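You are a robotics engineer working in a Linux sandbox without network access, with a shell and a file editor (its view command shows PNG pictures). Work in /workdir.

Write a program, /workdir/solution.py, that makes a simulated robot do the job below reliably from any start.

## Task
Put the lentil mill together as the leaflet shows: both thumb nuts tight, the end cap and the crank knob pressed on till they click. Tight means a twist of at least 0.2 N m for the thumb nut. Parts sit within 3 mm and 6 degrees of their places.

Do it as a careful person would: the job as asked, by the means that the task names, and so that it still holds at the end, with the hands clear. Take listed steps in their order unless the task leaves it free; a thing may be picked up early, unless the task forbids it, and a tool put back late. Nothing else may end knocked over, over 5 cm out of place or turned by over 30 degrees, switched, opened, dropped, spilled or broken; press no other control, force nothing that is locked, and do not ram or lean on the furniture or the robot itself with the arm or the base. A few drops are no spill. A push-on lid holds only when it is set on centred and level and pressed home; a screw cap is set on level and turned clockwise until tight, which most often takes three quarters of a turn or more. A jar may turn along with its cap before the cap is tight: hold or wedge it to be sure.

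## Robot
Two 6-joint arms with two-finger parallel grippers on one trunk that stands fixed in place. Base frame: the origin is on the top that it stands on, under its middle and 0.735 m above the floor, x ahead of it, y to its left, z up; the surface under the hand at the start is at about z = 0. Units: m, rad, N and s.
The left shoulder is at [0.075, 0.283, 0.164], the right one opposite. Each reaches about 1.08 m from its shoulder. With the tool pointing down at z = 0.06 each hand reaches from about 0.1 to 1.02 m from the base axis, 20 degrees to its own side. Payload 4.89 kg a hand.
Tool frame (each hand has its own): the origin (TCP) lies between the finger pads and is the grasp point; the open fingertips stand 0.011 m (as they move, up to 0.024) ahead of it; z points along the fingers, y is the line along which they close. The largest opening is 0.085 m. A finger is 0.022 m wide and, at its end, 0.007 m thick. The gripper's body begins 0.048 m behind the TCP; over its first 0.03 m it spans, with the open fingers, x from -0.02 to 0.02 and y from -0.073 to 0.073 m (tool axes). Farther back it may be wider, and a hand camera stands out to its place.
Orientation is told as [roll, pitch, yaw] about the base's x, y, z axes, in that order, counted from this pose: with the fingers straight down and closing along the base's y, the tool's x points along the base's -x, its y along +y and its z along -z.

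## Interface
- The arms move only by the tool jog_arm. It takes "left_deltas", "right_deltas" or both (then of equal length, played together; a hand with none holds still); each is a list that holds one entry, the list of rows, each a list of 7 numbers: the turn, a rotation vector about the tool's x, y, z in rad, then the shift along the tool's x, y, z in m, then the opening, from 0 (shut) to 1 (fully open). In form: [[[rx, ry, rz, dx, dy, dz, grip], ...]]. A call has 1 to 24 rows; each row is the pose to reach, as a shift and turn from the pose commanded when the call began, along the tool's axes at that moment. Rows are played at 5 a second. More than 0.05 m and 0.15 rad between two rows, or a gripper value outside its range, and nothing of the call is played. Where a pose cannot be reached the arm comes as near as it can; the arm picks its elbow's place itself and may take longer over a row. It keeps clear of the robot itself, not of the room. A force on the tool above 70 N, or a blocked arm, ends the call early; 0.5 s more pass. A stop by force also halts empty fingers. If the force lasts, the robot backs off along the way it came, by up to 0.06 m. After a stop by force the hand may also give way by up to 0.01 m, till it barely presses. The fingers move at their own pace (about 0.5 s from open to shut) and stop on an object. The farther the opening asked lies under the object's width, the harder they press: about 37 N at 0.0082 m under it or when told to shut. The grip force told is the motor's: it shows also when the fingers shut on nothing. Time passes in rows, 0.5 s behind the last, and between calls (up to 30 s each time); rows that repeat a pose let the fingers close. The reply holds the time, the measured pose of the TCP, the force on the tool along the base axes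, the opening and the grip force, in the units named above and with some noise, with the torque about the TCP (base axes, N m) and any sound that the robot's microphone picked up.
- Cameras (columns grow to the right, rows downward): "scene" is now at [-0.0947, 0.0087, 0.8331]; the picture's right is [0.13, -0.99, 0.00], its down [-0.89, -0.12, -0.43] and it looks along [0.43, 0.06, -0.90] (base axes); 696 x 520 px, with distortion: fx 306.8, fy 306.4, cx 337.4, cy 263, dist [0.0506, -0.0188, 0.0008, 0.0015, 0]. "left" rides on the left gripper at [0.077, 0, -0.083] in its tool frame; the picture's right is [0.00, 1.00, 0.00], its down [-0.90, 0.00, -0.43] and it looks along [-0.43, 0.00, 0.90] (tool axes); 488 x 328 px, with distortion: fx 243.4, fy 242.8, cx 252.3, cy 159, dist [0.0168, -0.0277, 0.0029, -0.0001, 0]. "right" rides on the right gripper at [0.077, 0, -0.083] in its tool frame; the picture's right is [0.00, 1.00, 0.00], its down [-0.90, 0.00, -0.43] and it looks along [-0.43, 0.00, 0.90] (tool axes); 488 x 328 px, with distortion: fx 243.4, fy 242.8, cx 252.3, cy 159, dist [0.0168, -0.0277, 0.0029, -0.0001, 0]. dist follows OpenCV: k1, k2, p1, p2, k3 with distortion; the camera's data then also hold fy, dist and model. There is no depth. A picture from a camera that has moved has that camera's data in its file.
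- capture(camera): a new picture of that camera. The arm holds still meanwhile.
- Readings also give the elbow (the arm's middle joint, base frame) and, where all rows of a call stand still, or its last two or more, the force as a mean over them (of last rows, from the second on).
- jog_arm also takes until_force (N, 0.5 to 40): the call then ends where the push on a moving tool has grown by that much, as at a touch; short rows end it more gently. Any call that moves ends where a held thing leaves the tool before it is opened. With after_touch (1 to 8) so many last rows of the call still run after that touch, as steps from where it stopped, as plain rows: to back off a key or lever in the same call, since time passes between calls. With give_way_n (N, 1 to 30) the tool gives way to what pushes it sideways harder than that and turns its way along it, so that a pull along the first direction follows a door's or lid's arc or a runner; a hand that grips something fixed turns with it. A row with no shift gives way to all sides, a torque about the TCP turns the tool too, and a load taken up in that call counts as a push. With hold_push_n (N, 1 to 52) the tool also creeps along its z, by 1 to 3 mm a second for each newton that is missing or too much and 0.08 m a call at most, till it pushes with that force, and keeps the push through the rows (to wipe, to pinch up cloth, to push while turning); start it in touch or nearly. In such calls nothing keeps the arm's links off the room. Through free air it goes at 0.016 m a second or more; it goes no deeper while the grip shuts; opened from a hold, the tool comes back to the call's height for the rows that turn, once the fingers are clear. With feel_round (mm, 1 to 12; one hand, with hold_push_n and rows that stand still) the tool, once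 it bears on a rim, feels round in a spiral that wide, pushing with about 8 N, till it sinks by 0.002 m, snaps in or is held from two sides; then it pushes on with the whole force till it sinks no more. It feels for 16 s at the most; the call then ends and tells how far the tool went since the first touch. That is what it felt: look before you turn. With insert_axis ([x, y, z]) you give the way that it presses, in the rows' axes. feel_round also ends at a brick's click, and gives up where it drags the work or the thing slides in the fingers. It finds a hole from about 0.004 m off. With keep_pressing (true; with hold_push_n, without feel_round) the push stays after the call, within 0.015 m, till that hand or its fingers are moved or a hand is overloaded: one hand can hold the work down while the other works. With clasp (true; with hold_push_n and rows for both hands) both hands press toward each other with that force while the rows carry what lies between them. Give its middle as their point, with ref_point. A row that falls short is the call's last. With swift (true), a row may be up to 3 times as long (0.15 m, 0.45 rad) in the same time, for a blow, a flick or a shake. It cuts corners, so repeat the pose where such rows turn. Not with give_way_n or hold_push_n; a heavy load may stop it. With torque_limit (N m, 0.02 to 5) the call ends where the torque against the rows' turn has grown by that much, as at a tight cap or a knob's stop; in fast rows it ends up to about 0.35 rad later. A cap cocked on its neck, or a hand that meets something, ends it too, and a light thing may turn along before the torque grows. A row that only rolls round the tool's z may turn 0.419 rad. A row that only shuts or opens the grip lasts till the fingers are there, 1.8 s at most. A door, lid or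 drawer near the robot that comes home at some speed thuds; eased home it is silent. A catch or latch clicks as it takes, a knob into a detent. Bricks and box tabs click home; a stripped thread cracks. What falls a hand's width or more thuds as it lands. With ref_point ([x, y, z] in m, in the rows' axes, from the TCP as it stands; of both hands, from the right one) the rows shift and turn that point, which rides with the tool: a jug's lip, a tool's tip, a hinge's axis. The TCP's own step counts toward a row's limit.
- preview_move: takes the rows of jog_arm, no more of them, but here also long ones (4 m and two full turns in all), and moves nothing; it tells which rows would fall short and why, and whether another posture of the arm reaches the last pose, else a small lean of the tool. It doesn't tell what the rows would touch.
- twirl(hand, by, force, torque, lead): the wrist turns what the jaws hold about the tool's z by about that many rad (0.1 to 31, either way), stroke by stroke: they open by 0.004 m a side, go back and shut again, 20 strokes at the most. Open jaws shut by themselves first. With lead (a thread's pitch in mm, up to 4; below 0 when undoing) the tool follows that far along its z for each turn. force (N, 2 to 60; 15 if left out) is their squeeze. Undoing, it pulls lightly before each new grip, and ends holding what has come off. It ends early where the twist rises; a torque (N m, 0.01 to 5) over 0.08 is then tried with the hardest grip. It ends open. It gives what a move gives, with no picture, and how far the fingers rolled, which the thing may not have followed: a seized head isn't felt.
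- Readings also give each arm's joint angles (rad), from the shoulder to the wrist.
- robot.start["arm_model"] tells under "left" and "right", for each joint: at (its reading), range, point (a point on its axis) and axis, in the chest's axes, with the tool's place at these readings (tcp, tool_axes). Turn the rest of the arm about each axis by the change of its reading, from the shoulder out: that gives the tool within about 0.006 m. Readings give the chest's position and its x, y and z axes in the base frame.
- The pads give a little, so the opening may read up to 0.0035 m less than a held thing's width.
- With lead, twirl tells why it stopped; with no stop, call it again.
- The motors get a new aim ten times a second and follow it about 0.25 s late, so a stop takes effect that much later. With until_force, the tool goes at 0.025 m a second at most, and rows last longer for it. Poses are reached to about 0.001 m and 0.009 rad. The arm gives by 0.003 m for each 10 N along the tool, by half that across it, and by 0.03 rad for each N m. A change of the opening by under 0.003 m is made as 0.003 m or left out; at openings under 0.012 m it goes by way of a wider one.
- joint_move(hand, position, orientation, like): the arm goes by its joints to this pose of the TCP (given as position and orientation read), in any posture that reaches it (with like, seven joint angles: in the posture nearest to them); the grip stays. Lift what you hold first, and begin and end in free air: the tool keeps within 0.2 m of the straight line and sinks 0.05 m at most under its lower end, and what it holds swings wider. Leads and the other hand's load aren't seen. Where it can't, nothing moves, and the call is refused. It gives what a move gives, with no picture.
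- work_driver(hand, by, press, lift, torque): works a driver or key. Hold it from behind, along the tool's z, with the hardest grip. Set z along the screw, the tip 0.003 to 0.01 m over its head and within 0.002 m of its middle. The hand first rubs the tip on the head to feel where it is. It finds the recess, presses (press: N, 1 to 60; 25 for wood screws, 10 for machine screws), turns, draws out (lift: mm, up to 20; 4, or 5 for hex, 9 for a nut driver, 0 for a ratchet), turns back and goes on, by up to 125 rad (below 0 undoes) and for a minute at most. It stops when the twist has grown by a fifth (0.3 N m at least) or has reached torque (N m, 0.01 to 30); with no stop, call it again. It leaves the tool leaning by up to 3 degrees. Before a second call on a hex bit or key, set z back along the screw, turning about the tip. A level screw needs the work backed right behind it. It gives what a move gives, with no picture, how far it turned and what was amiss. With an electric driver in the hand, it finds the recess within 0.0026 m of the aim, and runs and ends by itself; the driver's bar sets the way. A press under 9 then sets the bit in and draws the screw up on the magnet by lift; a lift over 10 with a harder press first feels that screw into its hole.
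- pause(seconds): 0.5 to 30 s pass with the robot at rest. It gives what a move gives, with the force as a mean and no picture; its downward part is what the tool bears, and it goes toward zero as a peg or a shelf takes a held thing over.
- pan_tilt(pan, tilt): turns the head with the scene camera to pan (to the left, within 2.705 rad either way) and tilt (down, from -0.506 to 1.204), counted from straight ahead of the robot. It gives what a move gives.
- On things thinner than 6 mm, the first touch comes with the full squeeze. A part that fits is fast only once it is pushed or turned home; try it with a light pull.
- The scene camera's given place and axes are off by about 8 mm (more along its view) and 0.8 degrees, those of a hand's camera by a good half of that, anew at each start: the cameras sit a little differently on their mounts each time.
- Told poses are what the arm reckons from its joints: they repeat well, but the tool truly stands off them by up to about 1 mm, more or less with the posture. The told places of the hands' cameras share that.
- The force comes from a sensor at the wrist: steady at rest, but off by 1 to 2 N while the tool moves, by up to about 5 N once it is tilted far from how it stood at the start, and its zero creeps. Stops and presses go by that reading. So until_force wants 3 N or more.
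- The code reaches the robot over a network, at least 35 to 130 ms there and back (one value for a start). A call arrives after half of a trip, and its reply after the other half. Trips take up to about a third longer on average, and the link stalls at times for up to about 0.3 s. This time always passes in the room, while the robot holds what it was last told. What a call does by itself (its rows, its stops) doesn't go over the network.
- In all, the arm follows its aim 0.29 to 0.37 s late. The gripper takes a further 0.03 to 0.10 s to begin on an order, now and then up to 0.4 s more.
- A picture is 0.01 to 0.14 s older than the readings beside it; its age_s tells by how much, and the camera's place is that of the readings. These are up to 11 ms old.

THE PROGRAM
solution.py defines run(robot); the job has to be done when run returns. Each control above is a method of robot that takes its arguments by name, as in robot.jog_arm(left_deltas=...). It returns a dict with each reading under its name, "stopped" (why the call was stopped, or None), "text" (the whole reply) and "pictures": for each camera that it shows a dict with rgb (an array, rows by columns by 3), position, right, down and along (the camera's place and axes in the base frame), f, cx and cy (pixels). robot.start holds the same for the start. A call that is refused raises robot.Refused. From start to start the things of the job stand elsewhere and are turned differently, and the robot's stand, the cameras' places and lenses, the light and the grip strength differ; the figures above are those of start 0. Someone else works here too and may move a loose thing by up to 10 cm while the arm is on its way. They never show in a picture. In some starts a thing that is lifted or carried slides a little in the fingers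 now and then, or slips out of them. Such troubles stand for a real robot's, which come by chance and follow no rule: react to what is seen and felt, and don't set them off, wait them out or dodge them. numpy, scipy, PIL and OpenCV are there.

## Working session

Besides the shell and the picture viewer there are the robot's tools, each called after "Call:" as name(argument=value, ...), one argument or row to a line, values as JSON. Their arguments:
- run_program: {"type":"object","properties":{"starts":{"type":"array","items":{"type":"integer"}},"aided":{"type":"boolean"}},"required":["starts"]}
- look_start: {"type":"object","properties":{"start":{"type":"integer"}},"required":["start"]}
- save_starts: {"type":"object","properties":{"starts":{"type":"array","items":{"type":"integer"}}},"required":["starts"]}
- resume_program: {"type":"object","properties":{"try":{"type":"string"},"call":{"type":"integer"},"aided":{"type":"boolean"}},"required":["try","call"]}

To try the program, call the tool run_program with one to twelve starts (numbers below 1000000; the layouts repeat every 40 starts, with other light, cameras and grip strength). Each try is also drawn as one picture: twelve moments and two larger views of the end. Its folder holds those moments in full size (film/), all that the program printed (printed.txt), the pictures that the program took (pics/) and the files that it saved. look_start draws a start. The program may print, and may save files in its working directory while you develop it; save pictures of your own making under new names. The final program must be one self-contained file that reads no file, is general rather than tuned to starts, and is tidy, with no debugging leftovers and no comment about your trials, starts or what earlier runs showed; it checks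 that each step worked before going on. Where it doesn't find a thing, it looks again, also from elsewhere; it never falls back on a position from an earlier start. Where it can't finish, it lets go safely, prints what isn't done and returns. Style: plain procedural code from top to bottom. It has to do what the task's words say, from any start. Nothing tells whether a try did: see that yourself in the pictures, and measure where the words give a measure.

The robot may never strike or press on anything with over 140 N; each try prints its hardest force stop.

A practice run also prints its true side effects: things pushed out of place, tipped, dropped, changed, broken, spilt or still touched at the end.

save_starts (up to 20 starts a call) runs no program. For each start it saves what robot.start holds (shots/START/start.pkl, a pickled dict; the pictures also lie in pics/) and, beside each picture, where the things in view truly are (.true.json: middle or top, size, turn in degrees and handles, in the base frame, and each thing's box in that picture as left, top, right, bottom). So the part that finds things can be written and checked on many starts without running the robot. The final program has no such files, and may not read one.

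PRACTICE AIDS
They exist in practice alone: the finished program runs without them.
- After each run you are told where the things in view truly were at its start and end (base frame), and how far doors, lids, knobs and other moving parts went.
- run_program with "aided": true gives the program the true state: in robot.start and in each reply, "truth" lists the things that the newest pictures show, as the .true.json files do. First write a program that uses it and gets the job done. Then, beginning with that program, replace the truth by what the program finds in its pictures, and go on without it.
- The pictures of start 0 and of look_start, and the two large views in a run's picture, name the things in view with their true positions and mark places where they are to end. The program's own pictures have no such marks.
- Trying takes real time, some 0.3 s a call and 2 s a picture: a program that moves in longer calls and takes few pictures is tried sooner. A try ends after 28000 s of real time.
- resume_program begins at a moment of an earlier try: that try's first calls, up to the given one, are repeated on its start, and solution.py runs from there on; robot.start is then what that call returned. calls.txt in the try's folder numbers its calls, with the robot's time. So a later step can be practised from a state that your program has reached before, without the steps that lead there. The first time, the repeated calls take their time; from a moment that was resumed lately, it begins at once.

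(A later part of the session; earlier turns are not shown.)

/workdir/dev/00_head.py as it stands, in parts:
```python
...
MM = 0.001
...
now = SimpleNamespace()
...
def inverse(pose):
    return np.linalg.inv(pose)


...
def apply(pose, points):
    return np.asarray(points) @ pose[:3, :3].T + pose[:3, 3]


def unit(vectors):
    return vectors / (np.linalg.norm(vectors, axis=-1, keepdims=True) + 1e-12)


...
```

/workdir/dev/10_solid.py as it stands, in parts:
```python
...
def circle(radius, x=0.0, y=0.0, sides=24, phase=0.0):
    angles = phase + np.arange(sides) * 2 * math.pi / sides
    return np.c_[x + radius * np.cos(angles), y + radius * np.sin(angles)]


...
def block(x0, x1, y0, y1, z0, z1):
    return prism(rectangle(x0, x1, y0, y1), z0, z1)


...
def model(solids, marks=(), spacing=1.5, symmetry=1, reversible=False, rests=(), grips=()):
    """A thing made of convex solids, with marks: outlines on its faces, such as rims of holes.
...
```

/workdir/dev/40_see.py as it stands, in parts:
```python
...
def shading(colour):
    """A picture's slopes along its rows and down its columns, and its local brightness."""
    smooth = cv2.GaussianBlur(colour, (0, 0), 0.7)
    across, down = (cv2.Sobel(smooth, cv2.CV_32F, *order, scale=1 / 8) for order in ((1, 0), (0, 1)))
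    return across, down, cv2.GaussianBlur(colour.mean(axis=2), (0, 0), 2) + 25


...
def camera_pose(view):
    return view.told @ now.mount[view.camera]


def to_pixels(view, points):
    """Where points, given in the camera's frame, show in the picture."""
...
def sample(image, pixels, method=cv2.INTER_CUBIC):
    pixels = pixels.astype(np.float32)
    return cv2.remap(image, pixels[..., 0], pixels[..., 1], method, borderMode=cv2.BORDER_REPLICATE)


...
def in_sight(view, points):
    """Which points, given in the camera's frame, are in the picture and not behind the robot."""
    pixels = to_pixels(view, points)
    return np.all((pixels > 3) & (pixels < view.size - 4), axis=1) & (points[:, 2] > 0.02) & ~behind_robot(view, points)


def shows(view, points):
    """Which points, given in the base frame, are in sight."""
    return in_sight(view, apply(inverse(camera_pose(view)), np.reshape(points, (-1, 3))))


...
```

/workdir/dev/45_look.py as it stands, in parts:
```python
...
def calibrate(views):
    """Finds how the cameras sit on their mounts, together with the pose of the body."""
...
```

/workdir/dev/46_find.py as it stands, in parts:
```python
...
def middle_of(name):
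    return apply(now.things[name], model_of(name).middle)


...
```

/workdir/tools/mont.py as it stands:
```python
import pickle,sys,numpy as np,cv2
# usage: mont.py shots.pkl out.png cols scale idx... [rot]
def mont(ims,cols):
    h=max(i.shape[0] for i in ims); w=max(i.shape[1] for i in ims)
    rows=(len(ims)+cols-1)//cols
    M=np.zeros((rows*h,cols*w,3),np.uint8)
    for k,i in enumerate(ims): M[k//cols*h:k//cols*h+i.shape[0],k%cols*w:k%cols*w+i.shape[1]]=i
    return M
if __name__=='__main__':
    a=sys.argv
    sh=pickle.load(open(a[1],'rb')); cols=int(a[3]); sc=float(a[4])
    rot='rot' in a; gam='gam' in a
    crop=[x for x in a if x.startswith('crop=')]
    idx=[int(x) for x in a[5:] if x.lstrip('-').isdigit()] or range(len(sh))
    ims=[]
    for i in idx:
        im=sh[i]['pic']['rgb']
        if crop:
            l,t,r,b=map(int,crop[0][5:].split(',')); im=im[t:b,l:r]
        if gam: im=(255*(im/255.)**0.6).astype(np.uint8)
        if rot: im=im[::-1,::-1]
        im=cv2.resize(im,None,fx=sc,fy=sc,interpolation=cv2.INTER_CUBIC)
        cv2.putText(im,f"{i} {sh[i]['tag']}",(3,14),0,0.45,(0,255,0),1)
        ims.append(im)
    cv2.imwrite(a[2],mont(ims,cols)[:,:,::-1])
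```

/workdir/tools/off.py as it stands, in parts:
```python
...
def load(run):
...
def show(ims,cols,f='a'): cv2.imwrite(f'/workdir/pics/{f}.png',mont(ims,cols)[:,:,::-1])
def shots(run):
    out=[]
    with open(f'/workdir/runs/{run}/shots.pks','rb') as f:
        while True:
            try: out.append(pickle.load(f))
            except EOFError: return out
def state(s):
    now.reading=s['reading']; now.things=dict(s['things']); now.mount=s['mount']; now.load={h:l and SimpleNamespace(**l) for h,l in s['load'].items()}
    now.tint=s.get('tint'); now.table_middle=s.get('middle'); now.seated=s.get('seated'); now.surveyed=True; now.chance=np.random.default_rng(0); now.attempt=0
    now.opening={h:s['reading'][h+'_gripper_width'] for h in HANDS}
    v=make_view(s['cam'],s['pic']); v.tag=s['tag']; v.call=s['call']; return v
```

```bash
cd /workdir && cat dev/40_see.py; cat tools/plan.py; cat tools/off.py; cat tools/fake.py
```

```text
# ---------------------------------------------------------------------------------------------
# Seeing: matching the models' edges to pictures
# ---------------------------------------------------------------------------------------------

# A hand camera in its tool's frame: x along the picture's rows, y down its columns, z ahead.
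CAMERA = shift(0.0766, 0, -0.0835) @ turn("y", -0.4445) @ turn("z", math.pi / 2)


def shading(colour):
    """A picture's slopes along its rows and down its columns, and its local brightness."""
    smooth = cv2.GaussianBlur(colour, (0, 0), 0.7)
    across, down = (cv2.Sobel(smooth, cv2.CV_32F, *order, scale=1 / 8) for order in ((1, 0), (0, 1)))
    return across, down, cv2.GaussianBlur(colour.mean(axis=2), (0, 0), 2) + 25


def make_view(camera, picture):
    """A picture with its camera's data and the spheres round those parts of the robot that it shows."""
    told = np.eye(4)
    told[:3] = np.array([picture[key] for key in ("right", "down", "along", "position")]).T
    colour = picture["rgb"].astype(np.float32)
    spheres = [MAST_SPHERES[:-8]]
    for hand in HANDS:
        tool = told @ inverse(CAMERA) if hand == camera else tool_pose(hand)
        gripper = hand_spheres(max(0.0, now.reading[hand + "_gripper_width"]))
        gripper[gripper[:, 3] == 0.012, 3] += 0.004
        spheres.append(placed(tool[None], gripper[gripper[:, 2] > -0.07] if hand == camera else gripper)[0])
        spheres += [link[0] for link in arm_spheres(hand, joint_angles(hand)[None])]
    spheres = np.vstack(spheres)
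    x, y, z = apply(inverse(told), spheres[:, :3]).T
    radius = spheres[:, 3]
    ahead = (radius > 0) & (z > 1.5 * radius) & (np.hypot(x, y) < 1.5 * z + 2 * radius)
    return SimpleNamespace(
        camera=camera, told=told, colour=colour, lens=picture["dist"], size=np.array(colour.shape[1::-1]),
        focal=np.array([picture["f"], picture["fy"]]), centre=np.array([picture["cx"], picture["cy"]]),
        shading=shading(colour), matches={}, robot=spheres[ahead])


def take_view(camera):
    return make_view(camera, record(now.robot.capture(camera=camera))["pictures"][camera])


def camera_pose(view):
    return view.told @ now.mount[view.camera]


def to_pixels(view, points):
    """Where points, given in the camera's frame, show in the picture."""
    k1, k2, p1, p2 = view.lens[:4]
    x, y = np.moveaxis(points[..., :2] / np.maximum(points[..., 2:], 1e-3), -1, 0)
    square = np.minimum(x * x + y * y, 2.4)
    grow = 1 + k1 * square + k2 * square ** 2
    return np.stack([x * grow + 2 * p1 * x * y + p2 * (square + 2 * x * x),
                     y * grow + p1 * (square + 2 * y * y) + 2 * p2 * x * y], axis=-1) * view.focal + view.centre


def sight_lines(view, pixels):
    """The directions, in the camera's frame, in which it sees these pixels."""
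    lines = np.c_[(pixels - view.centre) / view.focal, np.ones(len(pixels))]
    for _ in range(4):
        lines[:, :2] += (pixels - to_pixels(view, lines)) / view.focal
    return lines


def sample(image, pixels, method=cv2.INTER_CUBIC):
    pixels = pixels.astype(np.float32)
    return cv2.remap(image, pixels[..., 0], pixels[..., 1], method, borderMode=cv2.BORDER_REPLICATE)


def behind_solids(shape, points, eye):
    """Which points the shape hides from the eye; all are given in the shape's frame."""
    depth = points @ shape.planes[:, :3].T + shape.planes[:, 3] + 0.3 * MM
    slope = (eye - points) @ shape.planes[:, :3].T + 1e-12
    crossing = -depth / slope
    enter = np.maximum.reduceat(np.where(slope < 0, crossing, 0), shape.plane_starts, axis=1)
    leave = np.minimum.reduceat(np.where(slope > 0, crossing, 1), shape.plane_starts, axis=1)
    return (np.maximum(enter, 0) < np.minimum(leave, 1)).any(axis=1)


def behind_robot(view, points):
    """Which points, given in the camera's frame, the robot hides."""
    centres = apply(inverse(camera_pose(view)), view.robot[:, :3])
    distance = np.linalg.norm(points, axis=1, keepdims=True)
    towards = (points / distance) @ centres.T
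    along = np.minimum(towards, distance)
    miss = (centres ** 2).sum(axis=1) - 2 * along * towards + along ** 2
    return (miss < (view.robot[:, 3] + 0.9 * MM) ** 2).any(axis=1)


def in_sight(view, points):
    """Which points, given in the camera's frame, are in the picture and not behind the robot."""
    pixels = to_pixels(view, points)
    return np.all((pixels > 3) & (pixels < view.size - 4), axis=1) & (points[:, 2] > 0.02) & ~behind_robot(view, points)


def shows(view, points):
    """Which points, given in the base frame, are in sight."""
    return in_sight(view, apply(inverse(camera_pose(view)), np.reshape(points, (-1, 3))))


def tints(view, points):
    """How much redder and how much bluer than green the picture is at points of the base frame."""
    pixels = to_pixels(view, apply(inverse(camera_pose(view)), points))
    column, row = np.clip(pixels.round().astype(int), 0, view.size - 1).T
    red, green, blue = np.log(cv2.blur(view.colour, (3, 3))[row, column] + 8).T
    return np.c_[red - green, blue - green]


def behind_things(points, eye, skip):
    """Which points, given in the base frame, other known things hide from the eye."""
    hidden = np.zeros(len(points), bool)
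    middle = points.mean(axis=0)
    spread = np.linalg.norm(points - middle, axis=1).max()
    for name, pose in now.things.items():
        shape = model_of(name)
        offset = apply(pose, shape.middle) - middle
        ray = unit(eye - middle)
        if name not in skip and np.linalg.norm(offset - max(0, offset @ ray) * ray) < shape.radius + spread:
            local = inverse(pose)
            hidden |= behind_solids(shape, apply(local, points), apply(local, eye))
    return hidden


def facing(shape, eye):
    """The numbers of the edge points that show from an eye, given in the shape's frame."""
    faces = [((eye - shape.points) * normals).sum(axis=1) > 0 for normals in (shape.first, shape.second)]
    shown = np.flatnonzero(np.where(shape.sharp, faces[0] | faces[1], faces[0] ^ faces[1]))
    return shown[~behind_solids(shape, shape.points[shown], eye)]


def outline(view, shape, pose, skip=None):
    """The numbers of a shape's edge points that show when it has this pose in the camera's frame.

    Other things hide points too, but for those named in skip; with None they are left out of it.
    """
    shown = facing(shape, inverse(pose)[:3, 3])
    shown = shown[in_sight(view, apply(pose, shape.points[shown]))]
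    if skip is not None and len(shown):
        camera = camera_pose(view)
        shown = shown[~behind_things(apply(camera @ pose, shape.points[shown]), camera[:3, 3], skip)]
    return shown


def drawn(view, shape, pose, shown):
    """The pixels of edge points, the edges' normals there, and their lengths in pixels."""
    points = shape.points[shown]
    pixels = to_pixels(view, apply(pose, points))
    run = to_pixels(view, apply(pose, points + shape.tangents[shown] * shape.lengths[shown, None])) - pixels
    return pixels, unit(run[:, ::-1] * [1, -1]), np.linalg.norm(run, axis=1)


def edge_strength(across, down, light, nx, ny):
    """How clear an edge with the normal (nx, ny) is in a shading, from 0 to 1, and its slope."""
    slope = np.linalg.norm(across * nx + down * ny, axis=2)
    sideways = np.linalg.norm(across * ny - down * nx, axis=2)
    contrast = np.maximum(0, slope - sideways) / light
    return contrast ** 2 / (contrast ** 2 + 0.06 ** 2), slope


def find_edges(view, pixels, normals, reach):
    """For each pixel, the best edge within reach along its normal, and how clear that is."""
    offsets = np.arange(-reach - 0.5, reach + 0.6, 0.5)
    lines = pixels[:, None] + offsets[:, None] * normals[:, None]
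    clear, slope = edge_strength(*(sample(image, lines) for image in view.shading), *normals.T[..., None, None])
    before, here, after = slope[:, :-2], slope[:, 1:-1], slope[:, 2:]
    merit = ((here >= before) & (here > after)) * clear[:, 1:-1] * np.sqrt(here)
    best = (merit * np.exp(-1.5 * (offsets[1:-1] / reach) ** 2)).argmax(axis=1)
    pick = np.arange(len(pixels)), best
    fine = 0.25 * (after - before)[pick] / np.maximum(1e-3, (2 * here - before - after)[pick])
    found = pixels + (offsets[1:-1][best] + np.clip(fine, -0.25, 0.25))[:, None] * normals
    return found, clear[:, 1:-1][pick] * (merit[pick] > 0)


def find_outline(view, pixels, normals, reach):
    """The pixels shifted and scaled all alike to where their edges are clearest, and how clear that is."""
    steps = np.stack(np.meshgrid(*[np.arange(-reach, reach + 1, 2.0)] * 2), axis=-1).reshape(-1, 2)
    some = slice(None, None, 1 + len(pixels) // 80)
    fits = []
    for growth in (0, -0.025, 0.025, -0.05, 0.05):
        grown = pixels + growth * (pixels - pixels.mean(axis=0))
        shadings = (sample(image, grown[some, None] + steps, cv2.INTER_NEAREST) for image in view.shading)
        clear = edge_strength(*shadings, *normals[some].T[..., None, None])[0].mean(axis=0)
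        fits.append((grown + steps[clear.argmax()], np.full(len(pixels), clear.max())))
    return max(fits, key=lambda fit: fit[1][0])


def fit_edges(sightings, spread, reaches, skip=None):
    """Finds the values that bring the models' edges onto the pictures' edges.

    sightings(values) lists (view, shape, pose in that camera's frame); the values are expected
    within spread of zero. Returns them and the share of the outline that was found.
    """
    spread = np.asarray(spread, float)
    values, share = np.zeros(len(spread)), 0.0
    for reach in reaches:
        matches = []
        for view, shape, pose in sightings(values):
            shown = outline(view, shape, pose, skip)
            if len(shown) < 8:
                matches.append(None)
                continue
            pixels, normals, lengths = drawn(view, shape, pose, shown)
            found = (find_outline if reach > 8 else find_edges)(view, pixels, normals, reach)
            matches.append((shown, normals, np.minimum(lengths, 6), *found))
        if not any(matches):
            return values, 0.0
        lengths, clear = (np.concatenate([match[k] for match in matches if match]) for k in (2, 4))

        def misses(values):
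            return np.concatenate([
                ((to_pixels(view, apply(pose, shape.points[match[0]])) - match[3]) * match[1]).sum(axis=1)
                for (view, shape, pose), match in zip(sightings(values), matches) if match])

        miss = misses(values)
        jacobian = np.array([misses(values + 0.001 * step) - miss for step in np.diag(spread)]).T / 0.001
        change = np.zeros(len(spread))
        for scale in np.geomspace(reach, np.clip(reach / 5, 0.35, 3), 5):
            weight = 0.5 * lengths * clear / (1 + ((miss + jacobian @ change) / scale) ** 2) ** 2
            normal = (jacobian.T * weight) @ jacobian + np.eye(len(spread))
            change = -np.linalg.solve(normal, (jacobian.T * weight) @ miss + values / spread)
        values = values + change * spread
        share = (lengths * clear * np.exp(-(miss + jacobian @ change) ** 2 / 1.0)).sum() / lengths.sum()
    return values, share


def moved(shape, pose, step):
    """The pose after a step in the base's axes that turns about the shape's middle."""
    middle = apply(pose, shape.middle)
    return shift(*middle) @ nudge(step) @ shift(*-middle) @ pose


def refine(name, pose, views, spread, reaches=(4, 3, 2, 1.5), pivot=None):
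    """The pose of a thing that suits the views best, and the share of its outline that shows.

    The spread is told in the frame of the pivot, or else in the base's axes about the thing's middle.
    """
    shape = model_of(name)
    pivot = shift(*apply(pose, shape.middle)) if pivot is None else pivot
    cameras, local = [inverse(camera_pose(view)) for view in views], inverse(pivot) @ pose

    def sightings(step):
        trial = pivot @ nudge(step) @ local
        return [(view, shape, camera @ trial) for view, camera in zip(views, cameras)]

    step, share = fit_edges(sightings, spread, reaches, skip=[name])
    return pivot @ nudge(step) @ local, share


# whole job with a kinematic robot and perfect perception
exec(open('/workdir/tools/fake.py').read())
from truth import layout
def world(n):
    T=layout(n)
    for run in glob.glob(f'/workdir/runs/0*_start{n}'):
        if run[14:17] in('009','010','024'):
            S=shots(run[14:]) if os.path.exists(run+'/shots.pks') else pickle.load(open(run+'/shots.pkl','rb')) if os.path.exists(run+'/shots.pkl') else []
            T+=[t for s in S[:15] for t in s.get('truth') or [] if 'size' in t]
    W={}; rng=np.random.default_rng(n); U=[]
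    for t in sorted(T,key=lambda t:('board' not in t['name'],-t['centre'][1])):
        if any(u['name']==t['name'] and np.linalg.norm(np.subtract(u['centre'],t['centre']))<0.02 for u in U): continue
        U.append(t); k=NAMES[t['name']]; name=k if k not in('nut','board') else k+(' 2' if k+' 1' in W else ' 1'); c=np.array(t['centre']); yaw=np.radians(t['yaw']); d=rng.uniform(0,6.28)
        if k=='board': c[2]=0.005
        if 3<t['tilt']<60:
            e=[(np.abs(apply(inverse(W[b]),c))[:2]-[.135,.15],W[b]) for b in W if 'board' in b]
            if e:
                o,B=min(e,key=lambda e:abs(e[0].max())); a=o.argmax(); v=B[:3,a]*np.sign(apply(inverse(B),c)[a]); d=math.atan2(v[1],v[0])
        W[name]=shift(*c)@turn('z',d)@turn('y',np.radians(t['tilt']))@turn('z',yaw-d)@shift(*-MODELS[k].middle)
    if 'spindle' not in W and 'board 1' in W: W['spindle']=W['board 1']@shift(.08,0,.01)
    W['holder']=shift(*W['spindle'][:2,3],0.01)
    return W
if os.path.exists('/workdir/tools/worlds.pkl'): WORLDS=pickle.load(open('/workdir/tools/worlds.pkl','rb'))
else: WORLDS={n:world(n) for n in range(40)}; pickle.dump(WORLDS,open('/workdir/tools/worlds.pkl','wb'))
def take_view(c): L['pics']+=1; return SimpleNamespace(told=tool_pose(c)@CAMERA,camera=c)
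def best_fit(name,*a,**k):
    P=now.things[name]; low=apply(P,model_of(name).corners)[:,2].min()
    return shift(z=0.0034 if name in L['moved'] and (low<-0.002 or 0.005<low<0.008) else 0)@P,0.7
likeness=lambda *a:0.7; settled=lambda n,p,v:(p,0.7); refine=lambda n,p,*a,**k:(p,0.7); shows=lambda v,p:np.ones(1); holds=lambda *a:True
def log(*a):
    if a[0]=='aside': L['moved'].append(a[1]); print('[%s %s %d>%d]'%(a[1],a[2][0],math.degrees(a[4]),math.degrees(a[5])),end=' ')
    if a[0]=='pregrasp' and a[-1]>4.5: print('(%s %.1f)'%(a[1],a[-1]),end=' ')
_print=print
def job(n):
    global L; L={'pics':0,'moved':[]}; t0=time.time()
    init(Fake(n)); now.things=dict(WORLDS[n]); now.surveyed=True; now.mount={c:np.eye(4) for c in('left','right','scene')}
    nap=[t for m in os.listdir('/workdir/shots') if int(m)%40==n for f in glob.glob(f'/workdir/shots/{m}/pics/*.true.json') for t in json.load(open(f))['things'] if t['name']=='napkin']
    now.table_middle=(nap[0]['centre'][1]+0.594 if nap else round(now.things['leaflet'][1,3]/0.05)*0.05)-0.01
    print(n,end=': '); persist(clear_hands)
    for step in STEPS[1:]:
        name=step[1] if len(step)>1 else 'drawer' if 'drawer' in step[0].__name__ else 'knob'
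        if name not in now.things or name in('knob','cap') and 'crank' not in now.things: print('-'+name,end=' '); continue
        if not persist(*step): print('FAILED',end=' '); break
    persist(clear_hands); print('%dp %.0f/%.0fs'%(L['pics'],now.robot.t,time.time()-t0),flush=True)
import json
if len(sys.argv)>1:
    for n in ([int(a) for a in sys.argv[2:]] or list(range(40)))[int(sys.argv[1])::2]: job(n)
import glob,pickle,sys,time
for f in sorted(glob.glob('/workdir/dev/[0-9]*.py')): exec(compile(open(f).read(),f,'exec'))
exec(open('/workdir/dev/x_lib.py').read())
sys.path.insert(0,'/workdir/tools')
from mont import mont
np.set_printoptions(precision=2,suppress=True,linewidth=170)
def load(run):
    sh=pickle.load(open(f'/workdir/runs/{run}/shots.pkl','rb')); TR.clear()
    now.mount={c:np.eye(4) for c in('left','right','scene')}; now.things={}; now.load={h:None for h in HANDS}
    vs=[]
    for s in sh:
        now.reading=s['reading']; v=make_view(s['cam'],s['pic']); v.tag=s['tag']; v.reading=s['reading']; vs.append(v)
        for t in s.get('truth') or []:
            if 'size' in t: TR[(t['name'],tuple(t['centre']))]=t
    return vs
def overlay(view,shape,pose,size=300,pad=1.25,both=False,text='',gam=0.6):
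    C=inverse(camera_pose(view))@pose
    sh=outline(view,shape,C); px=to_pixels(view,apply(C,shape.points[sh])); al=to_pixels(view,apply(C,shape.corners))
    c=(al.min(0)+al.max(0))/2; r=np.ptp(al,axis=0).max()/2*pad+3; k=size/(2*r)
    M=np.array([[k,0,size/2-k*c[0]],[0,k,size/2-k*c[1]]])
    im=cv2.warpAffine(view.colour,M,(size,size),flags=cv2.INTER_CUBIC)
    im=(255*(np.clip(im,0,255)/255.)**gam).astype('u1')
    for p in px@M[:,:2].T+M[:,2]: cv2.circle(im,(int(p[0]*4),int(p[1]*4)),3,(0,255,0),-1,cv2.LINE_AA,2)
    im=im[::-1,::-1].copy(); cv2.putText(im,text,(2,12),0,0.42,(255,0,255),1)
    return im
def show(ims,cols,f='a'): cv2.imwrite(f'/workdir/pics/{f}.png',mont(ims,cols)[:,:,::-1])
def shots(run):
    out=[]
    with open(f'/workdir/runs/{run}/shots.pks','rb') as f:
        while True:
            try: out.append(pickle.load(f))
            except EOFError: return out
def state(s):
    now.reading=s['reading']; now.things=dict(s['things']); now.mount=s['mount']; now.load={h:l and SimpleNamespace(**l) for h,l in s['load'].items()}
    now.tint=s.get('tint'); now.table_middle=s.get('middle'); now.seated=s.get('seated'); now.surveyed=True; now.chance=np.random.default_rng(0); now.attempt=0
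    now.opening={h:s['reading'][h+'_gripper_width'] for h in HANDS}
    v=make_view(s['cam'],s['pic']); v.tag=s['tag']; v.call=s['call']; return v
# kinematic stand-in for the robot: checks planning offline (no pictures but the start ones)
exec(open('/workdir/tools/off.py').read())
class Fake:
    class Refused(Exception): pass
    def __init__(s,n):
        s.start=pickle.load(open(f'/workdir/shots/{n}/start.pkl','rb')); s.r=dict(s.start); now.reading=s.r; s.pose={h:tool_pose(h) for h in HANDS}; s.t=0
    def reply(s):
        r={'stopped':None,'text':'','clock':s.t,'heard':'snap'}
        for h in HANDS:
            P=s.pose[h]; r[h+'_position']=P[:3,3]; r[h+'_orientation']=Rotation.from_matrix((P@DOWN)[:3,:3]).as_euler('xyz')
            r[h+'_joint angles']=np.insert(joints_for(h,P[None])[0][0],2,0)
        return r
    def jog_arm(s,**k):
        for h in HANDS:
            if h+'_deltas' in k: rows=k[h+'_deltas'][0]; s.pose[h]=s.pose[h]@nudge(np.array(rows[-1][:6])); s.t+=0.2*len(rows)+0.6
        return s.reply()
    def twirl(s,**k): s.t+=25; return {**s.reply(),'stopped':'torque'}
    def pan_tilt(s,**k): return s.reply()
    def capture(s,camera): return {'pictures':s.start['pictures']}
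class Spy:
    def __new__(c,r): return r
```

```bash
cd /workdir && ls runs/025_start20 && grep -v "^ *<" runs/025_start20/printed.txt | cut -c1-170 | sed -n 16,60p; cat dev/x_m1.py | head -50
```

```text
calls.txt
cp_clear_hands.pkl
cp_survey.pkl
film
film.png
pics
printed.txt
shots.pks
solution.py
[39 80s] checkpoint survey cpu 70
[41 112s] inspect drawer 0.7618 0.7618 [-1.08  8.4   1.92 -0.34  0.7  -0.33]
[43 117s] inspect drawer 0.7423 0.7304 0.7751 [ 3.18 -4.98  0.97  0.3  -0.47 -0.71]
[46 127s] pregrasp drawer 0.7792 [-0.67  0.22 -0.98 -0.22  0.16  0.41] tool [-0. -0. -1.] 0.75
[49 133s] grip 0.0559 27.5
[54 149s] mill 0.5169 [ 2.41 -1.1   0.72  0.89  0.11  0.9 ]
[54 149s] load drawer 1 0.705 [-3.82 -2.39 -4.15  0.44 -0.   -0.64]
[56 153s] push drawer 42.89 [-0.7 -0.6 -0.1]
[58 154s] mill 0.8463 [-0.45 -0.56 -0.15 -0.21  0.03  0.02]
[61 163s] load drawer 2 0.6444 [-3.75 -1.92 -3.86  0.32 -0.23 -0.55]
[63 168s] push drawer 43.03 [-0.6 -0.8 -0.1]
[66 172s] push drawer 43.07 [-0.8 -0.7 -0.4]
[69 177s] push drawer 42.78 [-0.1 -0.9 -0.3]
[72 181s] push drawer 42.67 [-1.2 -0.8 -0.7]
[75 186s] push drawer 42.43 [-1.5 -1.  -0.4]
[78 191s] push drawer 42.68 [-0.9 -0.8  0.4]
[81 195s] push drawer 42.54 [-0.9 -0.2 -0.1]
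[84 200s] push drawer 42.93 [ 0.1 -0.3 -0.4]
[87 205s] push drawer 42.83 [ 0.  -0.9 -1.1]
[90 209s] push drawer 42.5 [-0.5 -0.5  0. ]
[93 214s] push drawer 42.32 [-0.5 -0.5 -0.4]
[96 218s] push drawer 42.79 [-0.7  0.1 -0.4]
[99 223s] push drawer 42.91 [ 0.  -0.5  0.1]
start_drawer : the drawer does not go in
[108 239s] at drawer 0.2139 [ -0.95  -5.85 -13.75  -0.58   0.8    1.32]
[110 243s] at drawer 0.2131 [ 35.2   -2.96 -32.79  -0.85   1.59   1.44]
[112 247s] at drawer 0.2151 [ 19.88   0.13 -54.13  -1.89   0.41   2.3 ]
[114 249s] inspect drawer 0.5575 0.5575 [172.84  -1.9    6.69   0.31   1.52  -6.97]
[116 254s] inspect drawer 0.4105 0.5275 0.2886 [-18.63  -3.18  -5.75  -0.22  -0.56   0.66]
[119 263s] pregrasp drawer 0.8097 [ 3.3   2.3  -1.58  0.03 -0.11 -0.32] tool [-0.   -0.26 -0.97] 0.7789
[122 269s] grip 0.0559 27.9
[125 273s] mill 0.9072 [ 0.06  0.16 -2.27 -0.44  0.7  -0.07]
[125 273s] load drawer 1 0.623 [-2.51 -8.62  3.92 -0.35  0.06 -0.23]
[127 277s] push drawer 44.05 [-0.9 -0.7 -0.1]
[129 278s] mill 0.8799 [ 0.03 -0.03 -0.04  0.47 -0.08 -0.06]
[132 286s] load drawer 2 0.5893 [ -2.47 -10.41   3.62   0.05  -0.12  -0.34]
[134 290s] push drawer 44.16 [-0.9 -0.5 -0.3]
[137 295s] push drawer 44.07 [-0.3 -0.7  0.7]
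[140 300s] push drawer 44.29 [-0.4 -1.3  0.4]
[143 304s] push drawer 44.05 [-0.7 -1.1 -0.2]
[146 309s] push drawer 43.85 [-0.9 -0.3  0.4]
[149 313s] push drawer 43.76 [-0.3 -0.6  0.3]
[152 318s] push drawer 44.1 [-1.5 -0.8 -0.3]
[155 323s] push drawer 44.01 [-1.2 -0.2  0.8]
[158 327s] push drawer 43.9 [-0.7 -0.9  0.4]
def begin(robot):
    now.robot=Spy(robot); now.reading=dict(robot.start); now.opening={h:0.085 for h in HANDS}; now.load={h:None for h in HANDS}
    now.mount={c:np.eye(4) for c in('left','right','scene')}; now.seated=[]; now.things={}
    def truth(r):
        for t in r.get('truth') or []:
            if 'size' in t: TR[(t['name'],tuple(t['centre']))]=t
    truth(robot.start); from_truth(); ly=now.things['leaflet'][1,3]; now.back_wall=0.76; now.left_wall=round(ly/0.05)*0.05+0.68
    o=round(ly/0.05)*0.05; views=[]
    for h,ys in (('right',(-0.38,-0.13)),('left',(0.38,0.13))):
        now.opening[h]=0.0; now.tag='survey'
        for x,y in ((0.44,ys[1]),(0.44,ys[0]),(0.25,ys[0]),(0.25,ys[1])):
            views.append(look_at(h,(x,y+o,0),[0.32,0.35],[0],lambda _,j:abs(j[:,5]),skip=list(now.things))); truth(SH[-1])
        from_truth(); now.opening[h]=0.085; now.tag='body'
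        views+=study_body(h)
        if h=='right': park(h)
    things=now.things; now.things={'body':things['body']}
    log('calib',calibrate([v for v in views if in_sight(v,apply(inverse(v.told)@things['body'],[[0,0,.07]]))[0]]),[step_between(np.eye(4),now.mount[h])*1000 for h in HANDS])
    now.things={**things,**now.things}
    now.things['holder']=shift(*now.things['spindle'][:2,3],0.01)
    now.views={}
    for n in SEATS:
        c=middle_of(n); V=now.views[n]=[v for v in views if in_sight(v,apply(inverse(v.told),[c]))[0]]
        t=min((t for t in TR.values() if NAMES[t['name']]==kind_of(n)),key=lambda t:np.linalg.norm(t['centre']-c)); best=None; yaw=np.radians(t['yaw'])
        for d in (np.arange(12)*np.pi/6 if 3<t['tilt']<175 else [0]):
            T=shift(*c)@turn('z',d)@turn('x',np.radians(t['tilt']))@turn('z',yaw-d)@shift(*-model_of(n).middle)
            T,s=settled(n,T,V)
            if best is None or s>best[0]: best=s,T
        now.things[n]=best[1]; log(n,len(V),best[0],(middle_of(n)-c)*1000,np.degrees([heading(best[1]),lean(best[1])]),t['yaw'],t['tilt'])
    checkpoint('start')
def fetch(h,n,goal,leave,grasps=None):
    now.tag=n; c=middle_of(n); now.opening[h]=max(now.opening[h],0.05)
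    now.views[n].append(look_at(h,c,[0.17,0.2,0.24],[0.5,0.7,0.3],skip=[n,'holder']))
    b=now.things[n]; now.things[n],s=settled(n,b,now.views[n]); log('inspect',n,s,step_between(b,now.things[n])*1000)
    B=now.things['body']
    cost,g,goal=choose_grasp(h,n,now.things[n],alike(n,B@goal),B[:3,:3]@leave,grasps or grasps_of(kind_of(n)))
    log('grasp',cost,g.tilt,g.aside,(g.tool@shift(z=fingertip(g.width)))[:3,3]*1000)
    goal=inverse(B)@goal
    pick(h,n,g)
    study_load(h,[take_view(h)])
    travel(h,B@shift(*leave)@goal@g.tool)
    v=take_view(h); study_mill([v]); study_load(h,[v])
    return goal,g
def aim(h,pose): return now.things['body']@pose@inverse(now.load[h].in_hand)
def where(h,goal,txt=''): log(txt,'at',step_between(now.things['body']@goal,now.things[now.load[h].name])*1000,'F',force(h),now.reading[h+'_torque'])
def run(robot):
    begin(robot)
    h='left'
    goal,g=fetch(h,'drawer',SEATS['drawer']@shift(0,-0.045,0.002),np.array([0,-0.052,0.0]))
    checkpoint('drawer_hover')
    go_straight(h,aim(h,shift(y=-0.047)@goal)); where(h,goal)
```

```bash
cd /workdir && cat > /tmp/v1.py <<'E'
exec(open('/workdir/tools/off.py').read())
S=shots('025_start20')
print([(i,s['call'],s['cam']) for i,s in enumerate(S)][14:32])
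ims=[]
for i,s in enumerate(S):
    if s['call'] in (58,61,132,110):
        v=state(s); B=now.things['body']
        sh=model([block(-40,40,-110,-40,0,75)])
        C=inverse(camera_pose(v))@B
        al=to_pixels(v,apply(C,sh.corners)); size=500
        c=(al.min(0)+al.max(0))/2; r=np.ptp(al,axis=0).max()/2; k=size/(2*r)
        M=np.array([[k,0,size/2-k*c[0]],[0,k,size/2-k*c[1]]])
        im=cv2.warpAffine(v.colour,M,(size,size),flags=cv2.INTER_CUBIC); im=(255*(np.clip(im,0,255)/255.)**0.5).astype('u1')
        for z in (6,8,46,48,52.6):
            p=to_pixels(v,apply(C,np.array([[-31,-50,z],[-28.6,-50,z],[28.6,-50,z],[31,-50,z]])*MM))@M[:,:2].T+M[:,2]
            for q in p: cv2.circle(im,(int(q[0]),int(q[1])),1,(0,255,0),-1)
        ims.append(im[::-1,::-1].copy())
show(ims,2)
E
python3 -W ignore /tmp/v1.py
```

```text
[(14, 36, 'left'), (15, 38, 'left'), (16, 41, 'left'), (17, 43, 'left'), (18, 46, 'left'), (19, 54, 'left'), (20, 58, 'left'), (21, 60, 'right'), (22, 108, 'left'), (23, 110, 'left'), (24, 112, 'left'), (25, 114, 'left'), (26, 116, 'left'), (27, 119, 'left'), (28, 125, 'left'), (29, 129, 'left'), (30, 131, 'right'), (31, 179, 'left')]
```

View /workdir/pics/a.png

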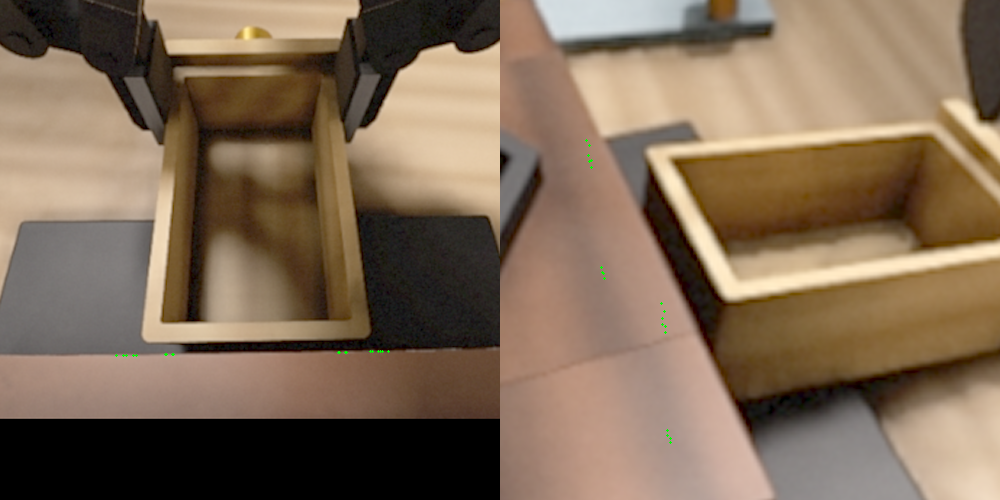

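```bash
cd /workdir && cat > /tmp/v1.py <<'E'
exec(open('/workdir/tools/off.py').read())
ims=[]
for run in ('025_start20','025_start1','025_start17','025_start30'):
  S=shots(run); last=[s for s in S if 'leaflet' in s['things']][0]
  best=[]
  for i,s in enumerate(S):
    if s['cam']=='scene' or 'body' not in s['things']: continue
    s=dict(s); s['mount']=last['mount']; v=state(s); B=(s if 'leaflet' in s['things'] else last)['things']['body']
    e=apply(inverse(B),camera_pose(v)[:3,3])-[0,-.05,.03]
    if shows(v,apply(B,[[-.03,-.05,.05],[.03,-.05,.01]])).all() and not s['load']['left']: best.append((-e[1]/np.linalg.norm(e)**2,i,v,B))
  _,i,v,B=max(best,key=lambda b:b[0])
  sh=model([block(-45,45,-70,-50,0,70)])
  C=inverse(camera_pose(v))@B
  al=to_pixels(v,apply(C,sh.corners)); size=500
  c=(al.min(0)+al.max(0))/2; r=np.ptp(al,axis=0).max()/2; k=size/(2*r)
  M=np.array([[k,0,size/2-k*c[0]],[0,k,size/2-k*c[1]]])
  im=cv2.warpAffine(v.colour,M,(size,size),flags=cv2.INTER_CUBIC); im=(255*(np.clip(im,0,255)/255.)**0.45).astype('u1')
  for z in (6,8,46,48,52.6,68.4):
      p=to_pixels(v,apply(C,np.array([[-31,-50,z],[-28.6,-50,z],[0,-50,z],[28.6,-50,z],[31,-50,z]])*MM))@M[:,:2].T+M[:,2]
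      for q in p: cv2.circle(im,(int(q[0]),int(q[1])),1,(0,255,0),-1)
  ims.append(im.copy())
show(ims,2)
E
python3 -W ignore /tmp/v1.py; sed -n 50,69p dev/x_m1.py; grep -n "at \[" runs/011_start20/printed.txt | head
```

```text
    go_straight(h,aim(h,shift(y=-0.047)@goal)); where(h,goal)
    log(feel_to(h,aim(h,shift(y=-0.035)@goal),6)); where(h,goal)
    log(feel_to(h,aim(h,goal),8,0.005)); where(h,goal)
    log(feel_to(h,aim(h,shift(z=-0.002)@goal),4)); where(h,goal)
    let_go(h); take_view(h)
    checkpoint('drawer_half')
    B=now.things['body']
    now.opening[h]=0
    P=lambda y:B@shift(0,y,0.024)@turn('z',heading(inverse(B)@tool_pose(h)@DOWN))@DOWN@shift(z=-fingertip(0))
    travel(h,P(-0.05-0.045-0.0256-0.011-0.008))
    log(feel_to(h,P(-0.05-0.0256-0.011+0.004),8,0.004),step_between(B,tool_pose(h))*1000,force(h))
    go_straight(h,B@shift(0,-0.008,0.05)@inverse(B)@tool_pose(h))
    now.things['drawer']=B@SEATS['drawer']; now.seated.append('drawer')
    checkpoint('drawer')
    goal,g=fetch(h,'spindle',SEATS['spindle'],np.array([0,0,0.035]))
    checkpoint('spindle_hover')
    go_straight(h,aim(h,shift(z=0.019)@goal)); where(h,goal)
    log(feel_to(h,aim(h,shift(z=-0.003)@goal),6)); where(h,goal)
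    let_go(h); take_view(h); now.seated.append('spindle')
    checkpoint('spindle')
22:[43 91s]  at [ -0.25   0.91   0.41  -0.86 -46.53  -0.6 ] F [-0.1 -0.5 -0.7] [0.07, 0.01, 0.0]
24:[44 93s]  at [ -2.25   0.9    0.41   0.29 -35.24  -0.42] F [-0.2 -0.8 -0.5] [0.1, -0.02, 0.0]
26:[45 95s]  at [-0.25  0.91  0.41  0.21 -0.2   0.6 ] F [-0.7  0.3 -0.4] [0.07, -0.08, 0.03]
29:[46 96s]  at [-2.25 -3.1  -1.58  0.18 -0.35 -0.77] F [-0.1 -0.1  0.6] [0.0, 0.03, 0.0]
42:[65 135s]  at [-1.48 -1.32 -1.65  0.22 -0.28 18.81] F [-0.2 -1.  -0.5] [0.13, -0.02, 0.01]
44:[66 138s]  at [ 3.52  5.67 -1.64 -0.35  0.61 -1.89] F [-0.3 -0.5  2.2] [0.09, 0.0, 0.01]
```

View /workdir/pics/a.png

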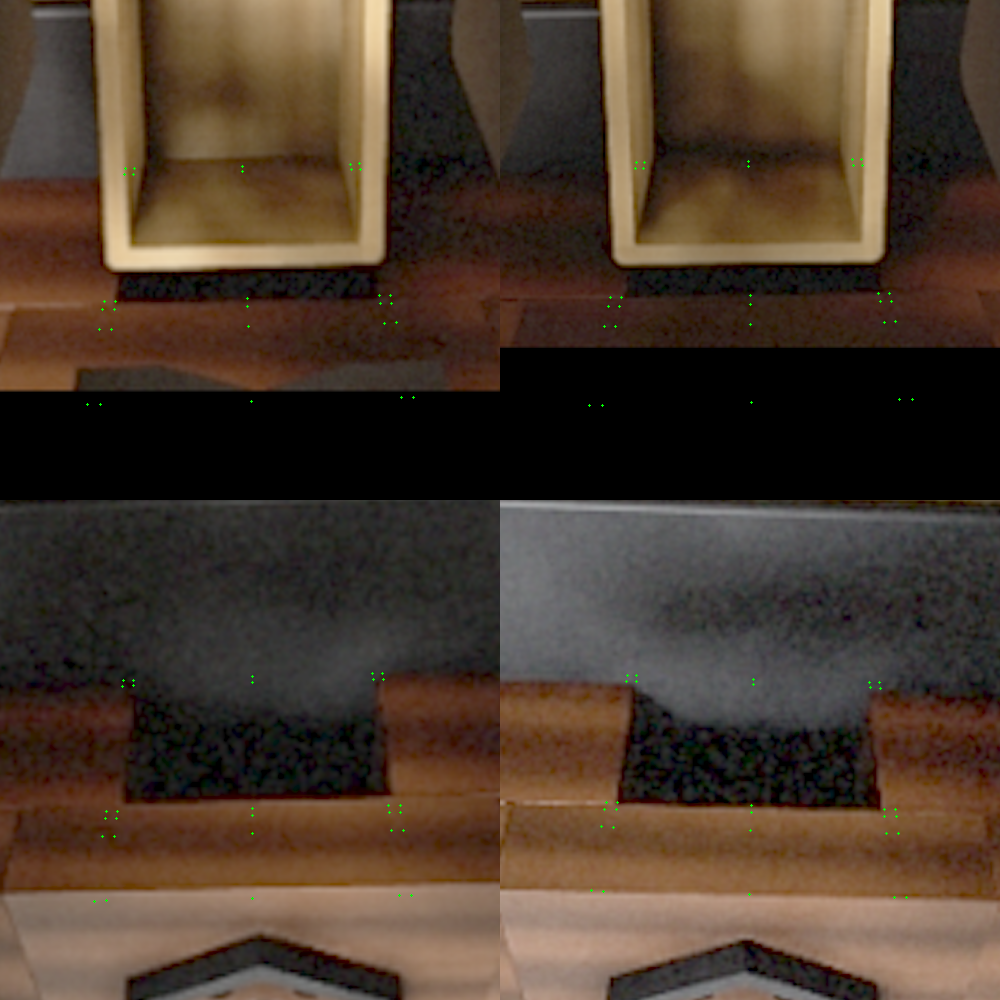

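```bash
cd /workdir && cat > tools/fitbody2.py <<'E'
exec(open('/workdir/tools/off.py').read())
# per-edge residuals of candidate edges, over calibrated views
def edge(a,b,n): 
    return dict(a=np.array(a,float),b=np.array(b,float),n=np.array(n,float))
E={'slot top':edge((-24,-50,45),(24,-50,45),(0,0,1)),
 'slot L':edge((-28.6,-50,14),(-28.6,-50,42),(1,0,0)),'slot R':edge((28.6,-50,14),(28.6,-50,42),(1,0,0)),
 'foot L':edge((-80,-50,8),(-35,-50,8),(0,0,1)),'foot R':edge((35,-50,8),(80,-50,8),(0,0,1)),
 'top front':edge((-80,-50,68.4),(80,-50,68.4),(0,0,1)),
 'plate front top':edge((-80,-100,8),(80,-100,8),(0,0,1)),'plate front bottom':edge((-80,-100,0),(80,-100,0),(0,0,1))}
offs=np.arange(-9,9.01,0.25); acc={k:[] for k in E}
for run in sorted(glob.glob('/workdir/runs/02[45]_start*')):
  run=run[14:]
  if not os.path.exists(f'/workdir/runs/{run}/shots.pks'): continue
  S=shots(run); L=[s for s in S if 'leaflet' in s['things']]
  if L: mount,B=L[0]['mount'],L[0]['things']['body']; S=[s for s in S if 'leaflet' not in s['things']]
  elif os.path.exists(f'/workdir/runs/{run}/cp_survey.pkl'): d=pickle.load(open(f'/workdir/runs/{run}/cp_survey.pkl','rb'))[1]; mount,B=d['mount'],d['things']['body']
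  else:
    V=[state(s) for s in S]; now.things={'body':S[-1]['things']['body']}; now.mount={c:np.eye(4) for c in('left','right','scene')}
    print(run,calibrate([v for v in V if shows(v,middle_of('body'))[0]]),flush=True); mount,B=now.mount,now.things['body']
  for s in S:
    if s['cam']=='scene': continue
    s=dict(s); s['mount']=mount; v=state(s); C=inverse(camera_pose(v))@B; eye=inverse(C)[:3,3]
    if eye[1]>-0.12 or np.linalg.norm(eye)>0.42: continue
    for k,e in E.items():
      P=np.linspace(e['a'],e['b'],20)[:,None]+offs[:,None]*e['n']; P=P*MM
      Q=apply(C,P.reshape(-1,3))
      if not in_sight(v,Q).all(): continue
      px=to_pixels(v,Q).reshape(20,-1,2); scale=np.linalg.norm(px[10,-1]-px[10,0])/18
      t=unit(px[-1,36]-px[0,36]); nrm=np.array([t[1],-t[0]]); scale=abs((px[10,-1]-px[10,0])@nrm)/18
      if scale<0.35: continue
      g=np.linalg.norm(sample(v.shading[0],px)*nrm[0]+sample(v.shading[1],px)*nrm[1],axis=2).mean(0)
      acc[k].append(g/g.max())
for k,a in acc.items():
    if a: a=np.array(a); m=a.mean(0); pk=offs[a.argmax(1)]; print(k,len(a),'peak',offs[m.argmax()],'quartiles',np.percentile(pk,[10,25,50,75,90]),(m[::4]*10).round().astype(int))
E
python3 -W ignore tools/fitbody2.py; python3 - <<'E'
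import json,glob
for f in glob.glob('/workdir/shots/20/pics/*scene*.true.json'):
    for t in json.load(open(f))['things']:
        if t['name'] in('mill body','flour drawer'): print({k:t[k] for k in t if k!='box'})
E
```

```text
024_start0 0.676747865039364
024_start1 0.6701225689736
024_start10 0.6584860993928622
024_start14 0.6961736175118071
024_start17 0.6803035513378972
024_start2 0.6995739901073572
024_start29 0.6860637148070796
024_start3 0.7198915650190958
024_start30 0.7153116241515609
024_start7 0.6533102487476891
slot top 3 peak 0.75 quartiles [0.5  0.5  0.5  0.75 0.9 ] [ 3  3  2  2  2  3  4  6  8 10 10  9  6  3  2  4  5  5  4]
slot L 6 peak 0.0 quartiles [-0.25 -0.19  0.    0.19  0.38] [ 4  4  4  4  4  4  4  5  8 10  9  6  3  3  2  2  2  2  2]
slot R 5 peak 0.25 quartiles [0.1  0.25 0.25 0.25 0.55] [ 2  2  2  2  2  2  2  4  7 10  9  5  4  3  3  3  3  3  3]
foot R 1 peak 5.75 quartiles [5.75 5.75 5.75 5.75 5.75] [ 4  3  3  3  3  4  5  6  6  7  8  8  9 10 10 10 10  8  7]
top front 4 peak -0.25 quartiles [-0.5  -0.5  -0.38 -0.19 -0.07] [ 4  4  4  4  4  4  6  8 10 10  8  6  4  2  2  2  2  2  2]
{'name': 'mill body', 'centre': [0.323, 0.014, 0.056], 'size': [0.19, 0.16, 0.112], 'yaw': -86.0, 'tilt': 0, 'foot_top_z': [0.0, 0.112]}
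{'name': 'flour drawer', 'centre': [0.345, 0.394, 0.031], 'size': [0.06, 0.114, 0.042], 'yaw': 89.0, 'tilt': 0, 'foot_top_z': [0.01, 0.052]}
```

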